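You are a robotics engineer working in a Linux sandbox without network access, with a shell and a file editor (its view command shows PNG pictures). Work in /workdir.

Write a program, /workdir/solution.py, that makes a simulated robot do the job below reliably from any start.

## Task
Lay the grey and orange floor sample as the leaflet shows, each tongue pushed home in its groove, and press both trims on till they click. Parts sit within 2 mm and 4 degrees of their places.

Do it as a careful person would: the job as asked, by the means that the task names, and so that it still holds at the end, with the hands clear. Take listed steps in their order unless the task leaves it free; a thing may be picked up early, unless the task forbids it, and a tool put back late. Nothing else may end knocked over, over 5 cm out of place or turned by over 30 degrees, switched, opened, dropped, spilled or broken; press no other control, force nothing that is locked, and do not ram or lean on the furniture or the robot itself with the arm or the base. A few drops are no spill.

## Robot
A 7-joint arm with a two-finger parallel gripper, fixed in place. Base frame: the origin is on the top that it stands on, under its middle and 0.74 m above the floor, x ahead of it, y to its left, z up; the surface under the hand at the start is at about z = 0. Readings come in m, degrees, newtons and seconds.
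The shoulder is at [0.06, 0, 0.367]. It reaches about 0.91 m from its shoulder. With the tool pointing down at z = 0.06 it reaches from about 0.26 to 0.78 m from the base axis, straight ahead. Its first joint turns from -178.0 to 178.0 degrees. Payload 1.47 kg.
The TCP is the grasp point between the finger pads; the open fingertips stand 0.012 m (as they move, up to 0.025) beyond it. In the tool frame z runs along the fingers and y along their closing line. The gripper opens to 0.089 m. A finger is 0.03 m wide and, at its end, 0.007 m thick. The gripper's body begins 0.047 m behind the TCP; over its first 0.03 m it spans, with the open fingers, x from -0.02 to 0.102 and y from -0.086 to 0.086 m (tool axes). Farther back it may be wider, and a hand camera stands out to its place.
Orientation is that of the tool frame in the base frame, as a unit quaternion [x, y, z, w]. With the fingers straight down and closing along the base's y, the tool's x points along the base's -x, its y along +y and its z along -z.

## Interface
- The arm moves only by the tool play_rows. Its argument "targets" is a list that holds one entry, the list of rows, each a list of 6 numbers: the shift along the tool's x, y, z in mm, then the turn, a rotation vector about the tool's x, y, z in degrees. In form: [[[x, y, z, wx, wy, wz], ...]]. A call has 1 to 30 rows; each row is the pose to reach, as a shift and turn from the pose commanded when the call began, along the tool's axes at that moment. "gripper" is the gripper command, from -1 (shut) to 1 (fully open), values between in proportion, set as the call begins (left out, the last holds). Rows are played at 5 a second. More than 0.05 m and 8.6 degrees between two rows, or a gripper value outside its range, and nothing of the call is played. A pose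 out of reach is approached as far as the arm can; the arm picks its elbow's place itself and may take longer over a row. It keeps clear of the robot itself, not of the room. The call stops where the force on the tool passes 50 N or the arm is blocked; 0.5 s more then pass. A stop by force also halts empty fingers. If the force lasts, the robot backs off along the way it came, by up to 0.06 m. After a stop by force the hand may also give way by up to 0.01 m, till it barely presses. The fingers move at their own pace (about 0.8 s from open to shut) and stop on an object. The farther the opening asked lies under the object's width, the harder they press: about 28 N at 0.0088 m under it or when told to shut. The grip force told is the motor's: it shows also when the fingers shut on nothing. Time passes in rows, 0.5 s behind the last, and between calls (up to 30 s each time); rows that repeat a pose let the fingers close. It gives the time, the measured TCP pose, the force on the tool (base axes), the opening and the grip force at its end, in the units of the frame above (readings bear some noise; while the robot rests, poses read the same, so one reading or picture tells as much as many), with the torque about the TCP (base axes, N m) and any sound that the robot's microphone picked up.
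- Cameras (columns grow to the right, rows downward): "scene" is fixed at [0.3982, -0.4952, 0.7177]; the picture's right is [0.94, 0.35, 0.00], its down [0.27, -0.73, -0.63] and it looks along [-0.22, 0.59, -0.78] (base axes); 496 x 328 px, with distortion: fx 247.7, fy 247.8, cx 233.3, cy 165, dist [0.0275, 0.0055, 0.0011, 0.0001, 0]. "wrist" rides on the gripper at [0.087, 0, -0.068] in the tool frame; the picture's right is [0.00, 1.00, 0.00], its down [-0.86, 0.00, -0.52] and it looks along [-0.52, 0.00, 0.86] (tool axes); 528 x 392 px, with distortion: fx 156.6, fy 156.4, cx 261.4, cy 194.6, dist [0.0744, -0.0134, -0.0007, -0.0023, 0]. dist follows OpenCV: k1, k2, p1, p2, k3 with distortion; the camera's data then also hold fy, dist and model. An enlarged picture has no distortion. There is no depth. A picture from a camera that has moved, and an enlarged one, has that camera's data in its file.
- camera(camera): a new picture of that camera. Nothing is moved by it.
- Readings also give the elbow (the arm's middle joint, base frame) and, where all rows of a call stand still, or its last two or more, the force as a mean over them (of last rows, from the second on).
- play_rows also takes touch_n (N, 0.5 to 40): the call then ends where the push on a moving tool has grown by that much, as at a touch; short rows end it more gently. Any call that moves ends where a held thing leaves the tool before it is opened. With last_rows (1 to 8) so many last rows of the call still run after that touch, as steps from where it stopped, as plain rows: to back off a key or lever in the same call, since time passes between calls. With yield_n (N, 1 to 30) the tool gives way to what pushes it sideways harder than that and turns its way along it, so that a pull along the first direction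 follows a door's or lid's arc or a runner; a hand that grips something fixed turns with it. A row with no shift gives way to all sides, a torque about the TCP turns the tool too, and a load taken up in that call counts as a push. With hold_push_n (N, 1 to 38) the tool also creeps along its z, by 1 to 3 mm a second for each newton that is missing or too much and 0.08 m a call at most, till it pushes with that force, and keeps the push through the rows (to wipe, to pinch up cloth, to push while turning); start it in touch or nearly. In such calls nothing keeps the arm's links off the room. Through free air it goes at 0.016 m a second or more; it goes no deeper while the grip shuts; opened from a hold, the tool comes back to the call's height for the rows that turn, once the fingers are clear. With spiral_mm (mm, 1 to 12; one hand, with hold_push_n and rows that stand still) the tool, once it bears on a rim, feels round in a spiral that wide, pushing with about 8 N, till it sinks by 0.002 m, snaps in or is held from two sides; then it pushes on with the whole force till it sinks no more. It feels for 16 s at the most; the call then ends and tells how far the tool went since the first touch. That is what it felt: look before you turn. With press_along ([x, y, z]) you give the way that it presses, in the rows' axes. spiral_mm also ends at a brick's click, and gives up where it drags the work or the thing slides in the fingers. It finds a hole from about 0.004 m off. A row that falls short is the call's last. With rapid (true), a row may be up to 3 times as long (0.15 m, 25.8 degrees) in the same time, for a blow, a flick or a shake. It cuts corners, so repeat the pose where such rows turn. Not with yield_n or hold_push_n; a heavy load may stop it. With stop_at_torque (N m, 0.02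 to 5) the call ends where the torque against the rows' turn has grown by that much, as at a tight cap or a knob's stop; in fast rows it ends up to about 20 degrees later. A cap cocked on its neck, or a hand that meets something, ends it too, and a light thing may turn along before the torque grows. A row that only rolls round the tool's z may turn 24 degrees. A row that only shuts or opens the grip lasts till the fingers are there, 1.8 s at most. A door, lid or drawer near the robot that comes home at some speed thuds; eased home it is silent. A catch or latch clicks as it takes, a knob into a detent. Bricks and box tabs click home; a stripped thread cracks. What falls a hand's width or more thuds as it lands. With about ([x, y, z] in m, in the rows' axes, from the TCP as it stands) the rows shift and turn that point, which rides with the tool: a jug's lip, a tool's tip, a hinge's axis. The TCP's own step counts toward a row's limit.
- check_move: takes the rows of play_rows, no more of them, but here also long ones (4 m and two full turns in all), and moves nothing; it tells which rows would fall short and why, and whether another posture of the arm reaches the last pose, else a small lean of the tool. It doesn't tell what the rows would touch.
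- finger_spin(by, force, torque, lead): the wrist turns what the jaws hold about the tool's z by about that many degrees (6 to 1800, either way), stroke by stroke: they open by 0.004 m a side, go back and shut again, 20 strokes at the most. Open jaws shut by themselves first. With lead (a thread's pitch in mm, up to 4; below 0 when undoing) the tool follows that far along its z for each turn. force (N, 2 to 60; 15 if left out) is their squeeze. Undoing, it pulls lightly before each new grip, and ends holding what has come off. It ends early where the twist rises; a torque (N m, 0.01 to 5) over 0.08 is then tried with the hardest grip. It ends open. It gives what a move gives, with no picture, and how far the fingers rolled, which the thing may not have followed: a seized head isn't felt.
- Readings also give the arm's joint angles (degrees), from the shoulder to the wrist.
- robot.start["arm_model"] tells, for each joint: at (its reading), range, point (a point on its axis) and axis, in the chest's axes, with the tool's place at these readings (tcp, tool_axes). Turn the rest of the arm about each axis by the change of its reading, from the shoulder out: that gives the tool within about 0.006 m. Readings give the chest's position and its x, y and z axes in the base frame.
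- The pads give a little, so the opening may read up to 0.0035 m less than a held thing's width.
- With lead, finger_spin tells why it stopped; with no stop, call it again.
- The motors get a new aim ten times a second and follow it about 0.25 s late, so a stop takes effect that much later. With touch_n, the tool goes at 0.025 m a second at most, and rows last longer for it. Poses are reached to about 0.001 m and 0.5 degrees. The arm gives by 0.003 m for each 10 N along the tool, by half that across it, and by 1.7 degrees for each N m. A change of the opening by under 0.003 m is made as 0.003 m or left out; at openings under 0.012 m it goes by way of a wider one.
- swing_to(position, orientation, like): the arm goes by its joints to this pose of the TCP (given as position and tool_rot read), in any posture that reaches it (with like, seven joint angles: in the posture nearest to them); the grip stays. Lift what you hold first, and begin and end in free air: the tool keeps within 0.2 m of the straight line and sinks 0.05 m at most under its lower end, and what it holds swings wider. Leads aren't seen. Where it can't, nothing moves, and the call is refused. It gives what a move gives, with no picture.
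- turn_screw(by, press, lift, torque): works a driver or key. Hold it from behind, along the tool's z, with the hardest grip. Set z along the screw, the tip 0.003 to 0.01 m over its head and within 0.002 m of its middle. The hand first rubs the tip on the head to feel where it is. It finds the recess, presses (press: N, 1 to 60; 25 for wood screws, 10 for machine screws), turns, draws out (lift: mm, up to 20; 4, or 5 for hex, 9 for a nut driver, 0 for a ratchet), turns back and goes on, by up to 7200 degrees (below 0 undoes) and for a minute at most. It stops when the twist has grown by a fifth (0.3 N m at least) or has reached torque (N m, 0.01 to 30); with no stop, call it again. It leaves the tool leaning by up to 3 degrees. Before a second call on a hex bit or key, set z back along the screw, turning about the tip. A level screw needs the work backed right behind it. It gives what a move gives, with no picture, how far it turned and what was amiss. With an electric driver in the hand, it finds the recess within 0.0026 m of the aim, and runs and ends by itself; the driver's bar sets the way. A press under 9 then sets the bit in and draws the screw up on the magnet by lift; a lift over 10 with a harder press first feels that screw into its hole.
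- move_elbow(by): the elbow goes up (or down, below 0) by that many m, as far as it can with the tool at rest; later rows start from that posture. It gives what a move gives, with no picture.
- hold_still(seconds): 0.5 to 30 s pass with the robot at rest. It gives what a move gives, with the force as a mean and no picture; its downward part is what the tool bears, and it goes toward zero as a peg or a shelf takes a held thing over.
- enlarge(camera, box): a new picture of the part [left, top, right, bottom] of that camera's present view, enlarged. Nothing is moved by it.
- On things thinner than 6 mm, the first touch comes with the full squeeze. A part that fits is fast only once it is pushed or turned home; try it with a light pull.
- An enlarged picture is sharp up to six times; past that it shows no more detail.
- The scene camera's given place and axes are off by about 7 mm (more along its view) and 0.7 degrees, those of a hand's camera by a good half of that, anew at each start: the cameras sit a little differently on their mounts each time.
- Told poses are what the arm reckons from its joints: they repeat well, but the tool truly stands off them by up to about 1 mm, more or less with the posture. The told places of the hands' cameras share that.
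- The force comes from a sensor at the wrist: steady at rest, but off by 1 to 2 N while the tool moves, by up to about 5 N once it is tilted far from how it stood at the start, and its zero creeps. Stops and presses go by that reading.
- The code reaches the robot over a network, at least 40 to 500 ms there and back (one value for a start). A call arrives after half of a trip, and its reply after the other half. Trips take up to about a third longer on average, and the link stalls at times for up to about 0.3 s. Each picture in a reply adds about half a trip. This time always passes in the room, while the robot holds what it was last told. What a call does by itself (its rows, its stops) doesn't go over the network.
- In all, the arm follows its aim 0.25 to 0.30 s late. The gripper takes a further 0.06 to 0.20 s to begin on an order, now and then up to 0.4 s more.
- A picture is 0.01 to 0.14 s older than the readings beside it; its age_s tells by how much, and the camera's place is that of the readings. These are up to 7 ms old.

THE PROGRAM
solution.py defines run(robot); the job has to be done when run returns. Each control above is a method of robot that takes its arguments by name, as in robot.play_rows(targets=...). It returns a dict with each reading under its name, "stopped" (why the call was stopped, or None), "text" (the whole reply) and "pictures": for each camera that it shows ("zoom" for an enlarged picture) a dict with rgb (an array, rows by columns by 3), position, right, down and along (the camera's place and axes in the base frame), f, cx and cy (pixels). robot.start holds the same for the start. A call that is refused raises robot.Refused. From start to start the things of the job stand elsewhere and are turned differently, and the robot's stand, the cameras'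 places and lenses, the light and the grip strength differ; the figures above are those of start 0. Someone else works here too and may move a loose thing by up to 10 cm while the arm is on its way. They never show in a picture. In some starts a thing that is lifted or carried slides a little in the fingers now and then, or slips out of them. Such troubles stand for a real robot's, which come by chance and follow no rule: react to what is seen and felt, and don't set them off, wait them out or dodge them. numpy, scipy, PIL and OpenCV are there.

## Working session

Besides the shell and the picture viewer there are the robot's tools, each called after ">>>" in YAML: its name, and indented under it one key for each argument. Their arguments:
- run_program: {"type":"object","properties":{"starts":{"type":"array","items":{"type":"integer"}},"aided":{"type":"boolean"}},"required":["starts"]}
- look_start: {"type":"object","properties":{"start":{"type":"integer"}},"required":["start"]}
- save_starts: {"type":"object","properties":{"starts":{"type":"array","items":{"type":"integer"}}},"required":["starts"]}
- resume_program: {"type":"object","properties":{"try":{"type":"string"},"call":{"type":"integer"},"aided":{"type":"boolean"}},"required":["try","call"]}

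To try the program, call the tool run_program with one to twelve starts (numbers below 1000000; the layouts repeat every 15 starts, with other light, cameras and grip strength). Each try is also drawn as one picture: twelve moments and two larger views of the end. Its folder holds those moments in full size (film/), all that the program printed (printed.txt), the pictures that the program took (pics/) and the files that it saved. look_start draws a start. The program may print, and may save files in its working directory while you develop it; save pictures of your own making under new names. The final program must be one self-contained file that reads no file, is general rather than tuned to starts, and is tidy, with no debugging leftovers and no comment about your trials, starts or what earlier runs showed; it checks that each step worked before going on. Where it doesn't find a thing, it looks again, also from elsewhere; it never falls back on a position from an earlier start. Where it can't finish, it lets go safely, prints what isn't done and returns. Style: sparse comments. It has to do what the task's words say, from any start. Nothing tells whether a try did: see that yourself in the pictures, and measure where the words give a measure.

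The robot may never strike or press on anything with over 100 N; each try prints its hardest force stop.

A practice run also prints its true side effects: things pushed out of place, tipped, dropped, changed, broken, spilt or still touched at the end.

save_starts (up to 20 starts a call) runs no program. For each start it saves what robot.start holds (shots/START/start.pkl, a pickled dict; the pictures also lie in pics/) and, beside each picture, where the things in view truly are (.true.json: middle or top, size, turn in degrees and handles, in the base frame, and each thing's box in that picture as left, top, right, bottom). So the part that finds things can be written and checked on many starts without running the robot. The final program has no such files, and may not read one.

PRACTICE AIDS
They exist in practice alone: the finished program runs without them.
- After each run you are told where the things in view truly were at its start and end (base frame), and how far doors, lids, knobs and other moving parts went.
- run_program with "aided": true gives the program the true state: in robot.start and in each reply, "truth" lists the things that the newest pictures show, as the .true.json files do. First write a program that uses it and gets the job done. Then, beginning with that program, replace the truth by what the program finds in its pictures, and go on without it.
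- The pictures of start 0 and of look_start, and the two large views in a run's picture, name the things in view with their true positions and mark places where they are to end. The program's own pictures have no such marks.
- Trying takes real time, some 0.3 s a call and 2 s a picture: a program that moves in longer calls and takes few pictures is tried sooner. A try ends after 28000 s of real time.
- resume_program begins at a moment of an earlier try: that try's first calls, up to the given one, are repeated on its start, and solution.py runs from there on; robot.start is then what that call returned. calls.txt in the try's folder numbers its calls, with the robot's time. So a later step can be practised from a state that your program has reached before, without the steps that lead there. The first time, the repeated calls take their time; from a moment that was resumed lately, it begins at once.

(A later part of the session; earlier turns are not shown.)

```bash
cd /workdir && cat src/p0_head.py src/p1_arm.py
```

```text
"""Lays the floor blocks as the leaflet shows and clicks both trims on.

Poses are 4x4 matrices; lengths are in metres, angles in degrees. A part's origin is the
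middle of its top face. The board's fence, and a block's tongues, lie on its -x and +y sides.
"""
from itertools import product

import cv2
import numpy as np
from numpy.linalg import inv, norm
from scipy.spatial.transform import Rotation

PATTERN = (("orange", "orange", "grey"), ("grey", "orange", "orange"), ("grey", "grey", "orange"))
SIDE, THICK, TONGUE = 0.054, 0.014, 0.003
SIZES = {"orange": (SIDE, SIDE), "grey": (SIDE, SIDE), "short": (0.186, 0.024), "long": (0.210, 0.024)}
HOLES = {"short": 0.075, "long": 0.090}
TONES = {"orange": (0, 1.0, 0.2), "grey": (0, -1.5, -3.0)}
GRAIN = {"orange": 0.018, "grey": 0.03}
NAMES = {"orange": "orange block", "grey": "grey block", "short": "short trim", "long": "long trim"}
TRAY_Z, BOARD_Z, PIN_Z, FLOOR_Z, CARRY_Z = 0.004, 0.020, 0.031, 0.034, 0.048
TOPS = (TRAY_Z + THICK, FLOOR_Z, FLOOR_Z + THICK)
SHOULDER = np.array([0.06, 0.0, 0.367])
WRIST, FINGER = 0.247, 0.007
HIGH = 0.34


class Trouble(Exception):
    """A step did not work; it may be tried again."""


class GiveUp(Exception):
    """The job cannot be finished."""


# ---------------------------------------------------------------- geometry

def frame(x=0.0, y=0.0, z=0.0, yaw=0.0):
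    c, s = np.cos(np.radians(yaw)), np.sin(np.radians(yaw))
    return np.array([[c, -s, 0, x], [s, c, 0, y], [0, 0, 1, z], [0, 0, 0, 1]])


def twist(v):
    """Pose (or poses) from a shift and a rotation vector."""
    v = np.asarray(v, float)
    T = np.zeros(v.shape[:-1] + (4, 4))
    T[..., :3, :3] = Rotation.from_rotvec(v[..., 3:], degrees=True).as_matrix()
    T[..., :3, 3], T[..., 3, 3] = v[..., :3], 1
    return T


def untwist(T):
    return np.r_[T[:3, 3], Rotation.from_matrix(T[:3, :3]).as_rotvec(degrees=True)]


def apply(T, points):
    return np.asarray(points, float) @ T[:3, :3].T + T[:3, 3]


def wrap(angle, period=360):
    return (angle + period / 2) % period - period / 2


def bearing(v):
    return np.degrees(np.arctan2(v[1], v[0]))


def unit(angle):
    return frame(yaw=angle)[:3, 0]


def gap(A, B):
    """Distance and angle between two poses."""
    d = untwist(inv(A) @ B)
    return norm(d[:3]), norm(d[3:])


def corners(xs, ys, zs):
    return np.array(list(product(xs, ys, zs)), float)


def outline(kind):
    a, b = np.array(SIZES[kind]) / 2
    return corners((-a, a), (-b, b), (0, -THICK))


def hand(point, heading, lean=0.0):
    """Tool pointing down, camera toward heading, fingers tipped toward heading by lean."""
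    return frame(*point, heading) @ np.diag([1.0, -1, -1, 1]) @ twist([0, 0, 0, 0, lean, 0])


def fingertip(opening):
    """How far the fingertips stand beyond the TCP."""
    return np.interp(opening, [0, 0.024, 0.040, 0.057, 0.066, 0.089],
                     [0.0242, 0.0249, 0.0240, 0.0214, 0.0196, 0.0120])


def stance(point, heading, lean, opening, depth):
    """Tool pose whose fingers reach depth below point, with the part of them below it centred on it."""
    T = hand(point, heading, lean)
    T[:3, 3] += np.clip(0.00042 * lean, -0.01, 0.01) * unit(heading) - fingertip(opening) * T[:3, 2]
    T[2, 3] += 0.015 * abs(np.sin(np.radians(lean))) - depth
    return T


def polar(T):
    """Azimuth and radius of the wrist, TCP height, roll against the azimuth, and tilt."""
    wrist = T[:3, 3] - WRIST * T[:3, 2] - SHOULDER
    heading = bearing(T[:3, 1]) + 90
    tilt = untwist(inv(hand((0, 0, 0), heading)) @ T)[3:]
    return np.r_[bearing(wrist), norm(wrist[:2]), T[2, 3], wrap(heading - bearing(wrist)), tilt]


def unpolar(c):
    T = hand((0, 0, c[2]), c[0] + c[3]) @ twist(np.r_[0, 0, 0, c[4:]])
    T[:2, 3] = (SHOULDER + c[1] * unit(c[0]) + WRIST * T[:3, 2])[:2]
    return T


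# ---------------------------------------------------------------- arm

def box_distance(points, low, high):
    d = np.maximum(np.subtract(low, points), points - np.asarray(high))
    return norm(np.maximum(d, 0), axis=-1) + np.minimum(d.max(axis=-1), 0)


def post_distance(points, x, y, radius, top):
    return np.maximum(np.hypot(points[:, 0] - x, points[:, 1] - y) - radius, points[:, 2] - top)


def hand_balls(opening):
    """Spheres (x, y, z, radius) that cover the hand and wrist; the first six are the fingers."""
    half = opening / 2
    balls = [(x, s * (half + 0.004), 0.012, 0.01) for x in (-0.007, 0.007) for s in (-1, 1)]
    for y, z, radius in ((half + 0.01, -0.014, 0.017), (0.55 * half + 0.04, -0.05, 0.024),
                         (0.022, -0.08, 0.034), (0.02, -0.125, 0.038)):
        balls += [(0, -y, z, radius), (0, y, z, radius)]
    return balls + [(0.087, 0, -0.072, 0.024), (0.055, 0, -0.1, 0.015), (-0.045, 0, -0.095, 0.028),
                    (0, 0, -0.17, 0.048), (0, 0, -0.22, 0.052), (0, 0, -0.27, 0.06)]


def thinned(poses, count):
    return [poses[i] for i in np.unique(np.linspace(0, len(poses) - 1, count).round().astype(int))]


def cheapest(options, count):
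    return sorted((o for o in options if np.isfinite(o[0])), key=lambda o: o[0])[:count]


class Arm:
    """Moves the tool along paths that keep clear of the stand and the leaflet."""

    def __init__(self, robot):
        self.robot = robot
        self.leaflet = None
        self.load = None
        self.clicked = False
        self.read(robot.start)

    def read(self, reply):
        self.reply = reply
        self.pose = frame(*reply["position"])
        self.pose[:3, :3] = Rotation.from_quat(reply["tool_rot"]).as_matrix()
        self.opening, self.joints = reply["opening"], reply["joint angles"]
        self.clicked |= any(word in str(reply.get("heard")) for word in ("snap", "click"))
        return reply

    def rows(self, poses):
        return [[(untwist(inv(self.pose) @ T) * [1000, 1000, 1000, 1, 1, 1]).tolist() for T in poses]]

    def play(self, poses, opening=None, **options):
        """Plays the poses; returns why it stopped, or None."""
        if opening is not None:
            options["gripper"] = float(np.clip(opening / 0.0889 * 2 - 1, -1, 1))
        for i in range(0, len(poses), 20):
            stopped = self.read(self.robot.play_rows(targets=self.rows(poses[i:i + 20]), **options))["stopped"]
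            if stopped:
                return stopped
        return None

    def grip(self, opening):
        self.play([self.pose], opening)

    @staticmethod
    def line(start, goal, step):
        d = untwist(inv(start) @ goal)
        n = int(max(1, np.ceil(norm(d[:3]) / step), np.ceil(norm(d[3:]) / 7.5)))
        return [start @ twist(d * (i + 1) / n) for i in range(n)]

    def settle(self, goal, stopped):
        if not stopped and 0.0006 < gap(self.pose, goal)[0] < 0.015:
            stopped = self.play(self.line(self.pose, goal, 0.01))
        distance, angle = gap(self.pose, goal)
        if stopped or distance > 0.003 or angle > 2:
            raise Trouble(stopped or "the arm fell short of its goal")

    def slide(self, goal, step=0.02, opening=None):
        self.settle(goal, self.play(self.line(self.pose, goal, step), opening))

    def rise(self, height, step=0.015):
        self.slide(frame(z=height) @ self.pose, step)

    def feel(self, goal, force=4.0, step=0.002, creep=0.004):
        """Goes straight toward goal, slowest at the end; tells whether it touched something."""
        d = untwist(inv(self.pose) @ goal)
        near = self.pose @ twist(d * max(0, 1 - creep / max(norm(d[:3]), 1e-6)))
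        return bool(self.play(self.line(self.pose, near, step) + self.line(near, goal, 0.001), touch_n=force))

    def press(self, goal, *args, **options):
        """Feels toward goal, again after each touch, till it gets no farther; returns what is left."""
        for _ in range(4):
            left = gap(self.pose, goal)[0]
            if not self.feel(goal, *args, **options) or gap(self.pose, goal)[0] > left - 0.0008:
                break
        return gap(self.pose, goal)[0]

    def distance(self, points):
        """From each point to the stand, the arm's base or the leaflet."""
        distance = np.min([box_distance(points, (-0.14, -0.135, 0.07), (0.14, 0.21, 0.1)),
                           post_distance(points, 0, 0, 0.12, 0.1), post_distance(points, 0.06, 0, 0.065, 0.45),
                           post_distance(points, -0.11, 0.17, 0.05, 2)], axis=0)
        if self.leaflet is not None:
            local = apply(inv(self.leaflet), points)
            distance = np.minimum(distance, np.maximum(box_distance(local, (-0.21, 0, -1), (0.21, 0.2, 0.27)),
                                                       local @ [0, -0.866, 0.5]))
        return distance

    def spare(self, T, opening, load):
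        """Room to spare at a tool pose: outer reach, inner reach, roll, obstacles, table."""
        c = polar(T)
        inward = -unit(c[0]) + T[:3, 2] * (unit(c[0]) @ T[:3, 2])
        joint = T[:3, 3] - WRIST * T[:3, 2] + 0.076 * inward / norm(inward)
        balls = np.array(hand_balls(opening))
        points, radii = apply(T, balls[:, :3]), balls[:, 3]
        table = (points[6:, 2] - radii[6:]).min() - FLOOR_Z
        points, radii = np.vstack([points, joint]), np.r_[radii, 0.06]
        if load is not None:
            kind, held = load
            rim = outline(kind)[::2] - [0, 0, THICK / 2]
            rim = np.concatenate([np.linspace(rim[i], rim[i + 2], 9) for i in (0, 1)])
            points, radii = np.vstack([points, apply(T @ held, rim)]), np.r_[radii, [THICK / 2] * len(rim)]
        return np.array([0.645 - norm(joint - SHOULDER), c[1] - 0.195, (172 - abs(c[3])) / 1000,
                         (self.distance(points) - radii).min(), 3 * table])

    def strain(self, T, opening, load=None):
        """0 for an easy pose, growing as the room to spare shrinks, and infinite without any."""
        spare = self.spare(T, opening, load)
        if spare.min() < 0:
            return np.inf
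        cost = (np.maximum(0, 1 - spare / [0.03, 0.04, 0.04, 0.04, 0.03]) ** 2).sum()
        radius, roll = polar(T)[[1, 3]]
        cost += max(0, abs(roll) - 70) / 100 * (0.3 + max(0, 0.42 - radius) / 0.15)
        if self.leaflet is not None:
            camera = apply(inv(self.leaflet) @ T, (0.087, 0, -0.072))
            cost += 0.5 * (camera[1] > -0.025 and camera[2] < 0.14)
        return cost

    def here(self):
        c = polar(self.pose)
        roll = -self.joints[6] - wrap(self.joints[4], 180)
        c[3] = roll + wrap(c[3] - roll)
        return c

    def turn_cost(self, T):
        return abs(polar(T)[3] - self.here()[3]) / 900

    def routes(self, a, b, floor, opening, load):
        """Clear paths between two polar poses that cross over at TCP height floor or higher."""
        need = np.minimum(0.012, np.minimum(*(self.spare(unpolar(c), opening, load) for c in (a, b))) - 0.002)
        need[2] = -1
        for height, radius in product((floor, floor + 0.07, max(floor, HIGH)), (None, 0.32, 0.42, 0.25, 0.52)):
            way = np.array([a, a, a, b, b, b])
            way[1:5, 2] = np.maximum(way[1:5, 2], height)
            if radius:
                way[2:4, 1] = radius
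            poses = []
            for c, d in zip(way, np.diff(way, axis=0)):
                tilt = norm(d[4:])
                length = norm([np.radians(d[0]) * (c[1] + max(0, d[1])), d[1], d[2]])
                turn = abs(d[0] + d[3]) + tilt
                length += WRIST * np.radians(tilt + turn * np.radians(norm(c[4:]) + tilt))
                n = int(np.ceil(max(length / 0.03, turn / 7.5) - 1e-6))
                poses += [unpolar(c + d * (i + 1) / n) for i in range(n)]
            if all((self.spare(T, opening, load) >= need).all() for T in poses):
                yield poses or [unpolar(b)]

    def can_follow(self, poses):
        try:
            return not self.robot.check_move(targets=self.rows(poses)).get("would fall short")
        except self.robot.Refused:
            return False

    def travel(self, goal, floor, opening=None, then=(), checked=True):
        """Goes to goal if the arm can follow a clear path there and on through the poses then."""
        width = self.opening if opening is None else max(opening, self.opening)
        for _, poses in zip(range(3), self.routes(self.here(), polar(goal), floor, width, self.load)):
            if not checked:
                for i in range(0, len(poses), 3):
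                    self.settle(poses[i:i + 3][-1], self.play(poses[i:i + 3], opening))
                return True
            if self.can_follow(thinned(poses, 30 - len(then)) + list(then)):
                self.settle(goal, self.play(poses, opening))
                return True
        return False

    def travel_to_best(self, options, floor, opening=None):
        """Options are (cost, goal, later poses, ...); goes to the cheapest that works and returns it."""
        options = cheapest(options, 10)
        for stage in ("as it is", "unwound", "step by step"):
            if stage == "unwound":
                if self.load or not options:
                    continue
                self.unwind()
            for option in options:
                if self.travel(option[1], floor, opening, option[2], stage != "step by step"):
                    return option
        raise Trouble("no way to reach the spot")

    def twisted(self):
        return abs(self.joints[2]) > 90 or abs(self.joints[4]) > 100

    def raise_elbow(self):
        self.read(self.robot.move_elbow(by=0.3))

    def unwind(self):
        """Puts the arm into its plain posture, high up where the upper arm stands upright."""
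        c = self.here()
        c[1:3] = 0.43, HIGH + 0.05
        try:
            self.travel(unpolar(c), 0.1, checked=False)
        except Trouble:
            if self.reply["stopped"]:
                raise
        if self.pose[2, 3] < HIGH - 0.04:
            raise Trouble("the arm cannot rise")
        T = unpolar(np.r_[c[0], 0.475, c[2], 0, 0, 0, 0])
        turn = Rotation.from_matrix(T[:3, :3]).as_quat().tolist()
        self.read(self.robot.swing_to(position=T[:3, 3].tolist(), orientation=turn,
                                      like=[float(c[0]), 0, 0, 108, 0, 72, 0]))
```

```bash
cd /workdir && cat src/p2_view.py
```

```text
# ---------------------------------------------------------------- pictures

def camera_pose(picture):
    T = frame(*picture["position"])
    axes = np.array([picture["right"], picture["down"], picture["along"]]).T
    T[:3, :3] = Rotation.from_matrix(axes).as_matrix()
    return T


def hand_boxes(opening):
    half, tip = opening / 2, fingertip(opening)
    boxes = [corners((-0.036, 0.036), (-0.058, 0.058), (-0.07, -0.045))]
    for s in (-1, 1):
        boxes += [corners((-0.016, 0.016), (s * (half - 0.001), s * (half + 0.009)), (tip - 0.012, tip + 0.001)),
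                  corners((-0.017, 0.017), (s * (half - 0.001), s * (half + 0.02)), (-0.03, tip - 0.008)),
                  corners((-0.017, 0.017), (s * 0.01, s * 0.09), (-0.07, -0.02))]
    return boxes


class View:
    """An undistorted picture as log brightness and two colour differences."""

    def __init__(self, picture, mount):
        self.told = camera_pose(picture)
        self.pose = self.told @ mount
        self.f, self.centre = picture["f"], np.array([picture["cx"], picture["cy"]])
        r, g, b = cv2.split(np.log(np.asarray(picture["rgb"], np.float32) + 8))
        self.image = cv2.merge([(r + g + b) / 3, 1.5 * (r - g), g - b])
        self.hidden = np.zeros(r.shape, np.uint8)
        self.layers = {}

    def pixels(self, local):
        return self.f * local[..., :2] / np.maximum(local[..., 2:], 1e-3) + self.centre

    def project(self, points):
        return self.pixels(apply(inv(self.pose), points))

    def hide(self, points):
        hull = cv2.convexHull(np.clip(self.project(points), -3e4, 3e4).astype(np.int32))
        cv2.fillConvexPoly(self.hidden, hull, 1)
        cv2.polylines(self.hidden, [hull], True, 1, 7)
        self.layers = {}

    def layer(self, blur):
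        level = round(2 * np.log2(np.clip(blur, 0.7, 16)))
        if level not in self.layers:
            self.layers[level] = cv2.GaussianBlur(self.image, (0, 0), 2 ** (level / 2))
            self.layers[level][self.hidden > 0] = np.nan
        return self.layers[level]

    def sample(self, pixels, blur=1.0):
        """Picture values at these pixels; NaN where nothing is seen."""
        grid = np.clip(pixels, -9, 3000).astype(np.float32).reshape(len(pixels), -1, 2)
        values = cv2.remap(self.layer(blur), grid, None, cv2.INTER_LINEAR, borderValue=(np.nan,) * 3)
        return values.reshape(pixels.shape[:-1] + (3,))

    def colour(self, points):
        values = self.sample(self.project(points))
        values = values[np.isfinite(values[:, 0])]
        return np.median(values, axis=0) if 3 * len(values) > len(points) else np.full(3, np.nan)

    def scale(self, point):
        """Pixels to a metre, at this point."""
        return self.f / max(apply(inv(self.pose), point)[2], 0.03)

    def lines(self, edges, poses):
        """End pixels of a model's edges at each of its poses, and their inward normals."""
        local = inv(self.pose) @ poses
        ends = edges["ends"].copy()
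        eye, run = inv(local[0])[:3, 3] - ends[:, 0], ends[:, 1] - ends[:, 0]
        ends[..., 2] -= (edges["drop"] * (eye[:, 0] * run[:, 1] > eye[:, 1] * run[:, 0]))[:, None]
        ends = ends.reshape(-1, 3) @ local[:, :3, :3].transpose(0, 2, 1) + local[:, None, :3, 3]
        ends = self.pixels(ends).reshape(len(poses), -1, 2, 2)
        run = ends[:, :, 1] - ends[:, :, 0]
        return ends, run[..., ::-1] * [1, -1] / (norm(run, axis=-1, keepdims=True) + 1e-6)

    def steps(self, ends, inward, tone, blur):
        """Size of the colour step across each line, counted along tone where that is not zero."""
        along = ends[:, :, :1] + np.linspace(0.06, 0.94, 7)[:, None] * (ends[:, :, 1:] - ends[:, :, :1])
        side = inward[:, :, None] * blur
        step = (self.sample(along + side, blur) - self.sample(along - side, blur)).mean(axis=2)
        return np.where(tone.any(axis=-1), np.maximum((step * tone).sum(axis=-1), 0), norm(step, axis=-1))

    def match(self, edges, poses, blur=None):
        """From 0 to 1, how clearly each edge shows at each pose; NaN where it is out of sight."""
        ends, inward = self.lines(edges, poses)
        if blur is None:
            blur = np.clip(0.4 * np.median((ends[:, :, 0] * inward[0]).sum(axis=-1).std(axis=0)), 1, 16)
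        return clearness(self.steps(ends, inward, edges["tone"], blur))

    def marks(self, edges, T, reach):
        """For each edge: a pixel on the clearest step nearby, the normal, and a weight."""
        ends, inward = self.lines(edges, T[None])
        offsets = np.linspace(-reach, reach, 25)
        size = self.steps(ends + offsets[:, None, None, None] * inward[:, :, None], inward, edges["tone"], 1)
        size = np.where(np.isfinite(size).all(axis=0), size, 0)
        peak = size.argmax(axis=0)
        near = np.maximum(size - 0.75 * size.max(axis=0), 1e-9) * (abs(offsets[:, None] - offsets[peak]) < 1.5)
        shift = offsets @ near / near.sum(axis=0)
        weight = clearness(size.max(axis=0)) ** 2 * (peak % 24 != 0)
        return ends[0].mean(axis=1) + shift[:, None] * inward[0], inward[0], weight


def clearness(step):
    return step / (step + 0.15)


def edge_run(start, end, count, drop=0.0, tone=(0, 0, 0)):
    """An edge cut into pieces, its inside on the left. Seen from outside it shows lower by drop."""
    points = np.linspace(start, end, count + 1)
    edges = np.zeros(count, [("ends", float, (2, 3)), ("drop", float), ("tone", np.float32, 3)])
    edges["ends"], edges["drop"], edges["tone"] = np.stack([points[:-1], points[1:]], axis=1), drop, tone
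    return edges


def box_edges(a, b, inset, counts, drop=0.0, tone=(0, 0, 0), x=0.0):
    """The -y, +x, +y and -x sides of a level rectangle."""
    c, d = a - inset, b - inset
    return np.concatenate([edge_run((x - c, -b, 0), (x + c, -b, 0), counts[0], drop, tone),
                           edge_run((x + a, -d, 0), (x + a, d, 0), counts[1], drop, tone),
                           edge_run((x + c, b, 0), (x - c, b, 0), counts[0], drop, tone),
                           edge_run((x - a, d, 0), (x - a, -d, 0), counts[1], drop, tone)])


def part_edges(kind):
    a, b = np.array(SIZES[kind]) / 2
    if kind in TONES:
        return box_edges(a, b, 0.002, (2, 2), 0.0035, TONES[kind])
    holes = [box_edges(0.0034, 0.0034, 0.0016, (1, 1), 0, (-1, 0, 0), s * HOLES[kind]) for s in (-1, 1)]
    return np.concatenate([box_edges(a, b, 0.002, (4, 2))] + holes)


def laid_edges(kind):
    """The edges of a part in its place that stand free of its neighbours."""
    edges = part_edges(kind)
    return edges[:4] if kind in TONES else edges


def board_edges(count, laid=()):
    """The fence and the board's open sides, less what the parts laid so far cover."""
    dark, grey, light, z = (-0.75, -0.35, -0.55), (0, -0.6, -0.8), (1, 0, 0), FLOOR_Z
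    edges = np.concatenate([edge_run((-0.12, 0.117, z), (-0.12, -0.063, z), count, THICK, grey),
                            edge_run((0.063, 0.12, z), (-0.117, 0.12, z), count, THICK, grey),
                            edge_run((0.12, -0.117, BOARD_Z), (0.12, 0.117, BOARD_Z), count, 0, light),
                            edge_run((-0.117, -0.12, BOARD_Z), (0.117, -0.12, BOARD_Z), count, 0, light),
                            edge_run((-0.096, -0.063, z), (-0.096, 0.09, z), count, THICK, dark),
                            edge_run((-0.09, 0.096, z), (0.063, 0.096, z), count, THICK, dark),
                            edge_run((-0.118, -0.066, z), (-0.098, -0.066, z), 1, THICK, dark),
                            edge_run((0.066, 0.098, z), (0.066, 0.118, z), 1, THICK, dark)])
    for kind, place in laid:
        near = abs(apply(inv(place), edges["ends"])[..., :2]) < np.array(SIZES[kind]) / 2 + 0.005
        edges = edges[~near.all(axis=2).any(axis=1)]
    return edges


def leaflet_edges():
    """The sheet, from the middle of its foot; the first six pieces are the foot."""
    pale, top = (0.4, -0.55, -0.7), np.array([0, 0.1525, 0.265])
    left, right = np.array([-0.21, 0, 0]), np.array([0.21, 0, 0])
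    return np.concatenate([edge_run(left, right, 6, tone=pale), edge_run(right, right + 0.6 * top, 4),
                           edge_run(left + 0.6 * top, left, 4)])


def sweep(view, edges, centre, half, period, cell, count):
    """Searches the level plane through centre for a flat model; gives the likeliest poses."""
    ends = edges["ends"][..., :2]
    extent = norm(ends, axis=-1).max()
    n, pad = int(half / cell), int(extent / cell) + 2
    size, found = 2 * (n + pad) + 1, []
    lens = np.array([[view.f, 0, view.centre[0]], [0, view.f, view.centre[1]], [0, 0, 1]])
    grid = np.array([[cell, 0, -cell * (n + pad)], [0, cell, -cell * (n + pad)], [0, 0, 0], [0, 0, 1]])
    image = view.layer(0.6 * cell * view.scale(centre))
    for yaw in np.linspace(0, period, int(period / np.degrees(1.6 * cell / extent)) + 1, endpoint=False):
        plane = frame(*centre, yaw) @ grid
        top = cv2.warpPerspective(image, lens @ (inv(view.pose) @ plane)[:3], (size, size),
                                  flags=cv2.INTER_LINEAR | cv2.WARP_INVERSE_MAP, borderValue=(np.nan,) * 3)
        slopes = [np.nan_to_num(cv2.Sobel(top, -1, i, 1 - i, ksize=1), copy=False) for i in (0, 1)]
        score = 0
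        for (a, b), tone in zip(ends / cell, edges["tone"]):
            axis = int(abs(b - a).argmax())
            x, y = np.round((a + b) / 2).astype(int) + pad
            length = int(abs(b - a)[axis]) | 1
            step = cv2.blur(slopes[axis], (1, length) if axis else (length, 1))[y:y + 2 * n + 1, x:x + 2 * n + 1]
            if tone.any():
                height = np.maximum(step @ (tone * np.float32(np.sign((b - a)[axis]) * (1 - 2 * axis))), 0)
            else:
                height = np.sqrt((step * step) @ np.ones(3, np.float32))
            score = score + np.log(clearness(height) + 0.1)
        rows, cols = np.nonzero(score == cv2.dilate(score, np.ones((9, 9))))
        for i in np.argsort(-score[rows, cols])[:count]:
            found.append((score[rows[i], cols[i]], frame(*(plane @ [cols[i] + pad, rows[i] + pad, 1])[:3], yaw)))
    best = []
    for _, T in sorted(found, key=lambda f: -f[0]):
        if len(best) < count and all(norm(T[:3, 3] - B[:3, 3]) > 0.012 or
                                     abs(wrap(bearing(T[:, 0]) - bearing(B[:, 0]), period)) > 25 for B in best):
            best.append(T)
    return best


def climb(views, edges, guess, spread, rounds=9, crowd=240):
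    """Cross-entropy search near guess; spread is the doubt along and about the model's own axes."""
    random = np.random.default_rng(0)
    mean, cover = np.zeros(6), np.eye(6)
    for _ in range(rounds):
        tries = random.multivariate_normal(mean, cover, crowd)
        tries[0] = mean
        poses = guess @ twist(tries * spread)
        score = np.mean([np.nan_to_num(v.match(edges, poses), nan=0.2).mean(axis=1) for v in views], axis=0)
        elite = tries[np.argsort(0.002 * (tries ** 2).sum(axis=1) - score)[:crowd // 10]]
        mean, cover = elite.mean(axis=0), 0.75 * np.cov(elite.T) + 0.25 * cover
    return guess @ twist(mean * spread)


def polish(views, edges, poses, place, spread):
    """Robust least squares for the x with which place(view, x) meets the edges seen near poses."""
    spread = np.asarray(spread, float)
    x, probes = np.zeros(len(spread)), np.vstack([np.zeros(len(spread)), 0.01 * np.eye(len(spread))])
    for reach in (4.0, 3.0, 2.5):
        marks = [view.marks(edges, T, reach) for view, T in zip(views, poses)]
        weight = np.concatenate([m[2] for m in marks])
        for _ in range(5):
            misses = np.hstack([((view.lines(edges, place(view, (x + probes) * spread))[0].mean(axis=2) - pixel)
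                                 * normal).sum(axis=-1) for view, (pixel, normal, _) in zip(views, marks)])
            miss, slope = misses[0], (misses[1:] - misses[0]) / 0.01
            typical = max(0.5, 2 * np.median(np.r_[0, abs(miss[weight > 0.02])]))
            trust = slope * weight / (1 + (miss / typical) ** 2)
            x = x - np.linalg.solve(trust @ slope.T + 0.1 * np.eye(len(x)), trust @ miss + 0.1 * x)
        poses = [place(view, x * spread) for view in views]
    return x * spread


def fit(views, edges, guess, spread):
    rough = climb(views, edges, guess, spread)
    return guess @ twist(polish(views, edges, [rough] * len(views), lambda view, x: guess @ twist(x), spread))


def support(views, edges, T, width=0.001):
    """How clearly each edge shows, as a mean over the pictures that see it."""
    seen = np.array([v.match(edges, T[None], max(1, width * v.scale(T[:3, 3])))[0] for v in views])
    return np.nansum(seen, axis=0) / np.maximum(np.isfinite(seen).sum(axis=0), 1)


def flat(shift, turn, lift=0.0):
    return [shift, shift, lift, 0, 0, turn]


def merit(views, edges, T, width=0.001):
    return np.exp(np.log(support(views, edges, T, width) + 0.1).mean()) - 0.1


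def seen_merit(view, edges, T):
    """Like merit, but over the edges in sight only."""
    seen = view.match(edges, T[None], max(1, 0.0007 * view.scale(T[:3, 3])))[0]
    seen = seen[np.isfinite(seen)]
    return np.exp(np.log(seen + 0.1).mean()) - 0.1 if len(seen) >= 3 else 0.0


def board_colours(view, board):
    """Colours of the board's wood and of its fence."""
    run = np.linspace(-0.055, 0.055, 12)
    wood = np.vstack([corners(run, [-0.113], [BOARD_Z]), corners([0.108], run, [BOARD_Z])])
    fence = np.vstack([corners([-0.108], run, [FLOOR_Z]), corners(run, [0.108], [FLOOR_Z])])
    return view.colour(apply(board, wood)), view.colour(apply(board, fence))


def find_board(view, centre, half, laid=()):
    """The likeliest pose of the board, with its merit."""
    edges, found = board_edges(3, laid), []
    for T in sweep(view, edges, (*centre[:2], 0.026), half, 360, 0.005, 6):
        T = climb([view], edges, frame(z=-0.026) @ T, flat(0.005, 2, 0.004))
        wood, fence = board_colours(view, T)
        if (wood - fence > [0.1, 0.08, 0.1]).all():
            found.append((merit([view], edges, T, 0.003), T))
    return max(found, key=lambda f: f[0], default=(0, None))


def calibrate(views, board):
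    """Finds the wrist camera's true seat on its mount and the board's pose together."""
    def place(view, x):
        return view.pose @ inv(view.told @ twist(x[..., :6])) @ board @ twist(x[..., 6:])

    edges = board_edges(6)
    poses = [climb([view], edges, board, [0.004, 0.004, 0.003, 0.2, 0.2, 0.8]) for view in views]
    x = polish(views, edges, poses, place, [0.003, 0.003, 0.005, 0.5, 0.5, 0.5, *flat(0.01, 2)])
    return twist(x[:6]), board @ twist(x[6:])


def find_leaflet(views, board):
    """The likeliest pose of the leaflet's foot, with its merit."""
    edges, found = leaflet_edges(), []
    for view in views:
        for T in sweep(view, edges[:6], board[:3, 3], 0.42, 360, 0.007, 12):
            if apply(inv(T), board[:3, 3])[1] < -0.1:
                T = climb(views, edges, T, [0.025, 0.005, 0, 0, 0, 1.5], 7, 120)
                found.append((merit(views, edges, T, 0.003), T))
    return max(found, key=lambda f: f[0], default=(0, None))


def grain(view, T):
    """Above 0 where a block's face is striped along its x axis, below 0 where across it."""
    run = np.linspace(-0.022, 0.022, 21)
    face = view.sample(view.project(apply(T, corners(run, run, [0]))), 0.001 * view.scale(T[:3, 3])).reshape(21, 21, 3)
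    if not np.isfinite(face).all() or np.ptp(np.percentile(face[..., 1], (3, 97))) > 0.4:
        return 0.0
    along, across = (np.median(abs(profile[2:-2] - (profile[:-4] + profile[4:]) / 2))
                     for profile in (np.median(face[..., 0], axis=axis) for axis in (0, 1)))
    return along - across


def tongue_sign(view, T):
    """Above 0 where a block's tongues show on their proper sides, below 0 where opposite."""
    def strip(side, run):
        return view.colour(apply(T @ frame(yaw=side), corners((0.0287, 0.0293), run, [-0.0065])))

    middle, ends = np.linspace(-0.016, 0.016, 9), (-0.025, -0.0235, -0.022, 0.022, 0.0235, 0.025)
    wood = np.nan_to_num([(strip(side, middle) - strip(side, ends)) @ [0.4, 0.5, 1.0] for side in (180, 90, 0, 270)])
    return np.clip(wood, -0.5, 0.5) @ [1, 1, -1, -1]


def likeness(view, kind, T, wood):
    """From 0 to 1, how well the face at T has a part's colour and grain; wood is the board's colour."""
    a, b = np.array(SIZES[kind]) / 2 - 0.005
    redness = (view.colour(apply(T, corners(np.linspace(-a, a, 9), (-b, 0, b), [0]))) - wood)[1]
    if not (redness > 0.2 if kind == "orange" else -0.6 < redness < -0.12):
        return 0.0
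    return np.clip(grain(view, T) / GRAIN[kind], 0, 1) if kind in TONES else 1.0


def find_parts(view, kind, spot, half, heights, wood):
    """Merits and poses of the parts of a kind round a spot, best first."""
    edges, block, found = part_edges(kind), kind in TONES, []
    for z in heights:
        for T in sweep(view, edges, (*spot[:2], z), half, 90 if block else 180, 0.002, 10 if block and half > 0.05 else 2):
            T = fit([view], edges, T, flat(0.002, 2.5 if block else 1, 0.002))
            if block and grain(view, T) < 0:
                T = T @ frame(yaw=90)
            value = merit([view], edges, T, 0.0015) * likeness(view, kind, T, wood)
            if value > (0.3 if block else 0.4):
                found.append((value, T))
    return sorted(found, key=lambda f: -f[0])


def lie(views, kind, T):
    """Refines a part's pose in full; one that lies all but level is taken to be so."""
    edges, block = part_edges(kind), kind in TONES
    for _ in views:
        T = fit(views, edges, T, [0.002, 0.002, 0.004, 8, 8 if block else 3, 1.5])
    level = fit(views, edges, frame(*T[:3, 3], bearing(T[:, 0])), flat(0.001, 1, 0.003))
    if T[2, 2] < np.cos(np.radians(3 if block else 1.5)) and merit(views, edges, T) > merit(views, edges, level) + 0.01:
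        return T
    rests = np.array([0, TRAY_Z, BOARD_Z, FLOOR_Z]) + THICK
    rest = rests[(abs(rests - level[2, 3]) - [0, 0.001, 0, 0]).argmin()]
    if abs(rest - level[2, 3]) > 0.003:
        return level
    return fit(views, edges, frame(z=rest - level[2, 3]) @ level, flat(0.001, 0.5))


def clutter(view, T, opening):
    """The strongest edges where the two fingers would come down beside a part."""
    spots = [corners(np.linspace(-0.017, 0.017, 12), s * (opening / 2 + np.linspace(0, 0.009, 6)), [-0.006])
             for s in (-1, 1)]
    patch = view.sample(view.project(apply(T, np.reshape(spots, (2, 12, 6, 3)))), 0.0006 * view.scale(T[:3, 3]))
    rises = [np.nan_to_num(norm(np.diff(patch, axis=axis), axis=-1)).reshape(2, -1) for axis in (1, 2)]
    return np.percentile(np.hstack(rises), 95, axis=1).max()


def fit_held(view, kind, T):
    """The pose of a part in the fingers, its x axis toward the camera; None if it is not clear."""
    edges = part_edges(kind)
    view.hidden[:] = 0
    T = fit([view], edges, T, [0.003, 0.0007, 0.002, 0.5, 3, 0.5])
    return T if seen_merit(view, edges, T) > 0.25 else None


def pushable(kind, place, T):
    """Whether a part lies so on the board that pushing or pressing takes it home."""
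    x, y, z = (T - place)[:3, 3]
    turn = abs(wrap(bearing(T[:, 0]) - bearing(place[:, 0]), 360 if kind in TONES else 180))
    if kind not in TONES:
        return np.hypot(x, y) < 0.002 and abs(z) < 0.004 and turn < 1.5
    return -0.003 < x < 0.025 and -0.025 < y < 0.003 and abs(z) < 0.003 and turn < 8


def seated(place, T, tolerance):
    x, y = (T - place)[:2, 3]
    return x < tolerance and y > -tolerance and abs(T[1, 0]) < 0.025
```

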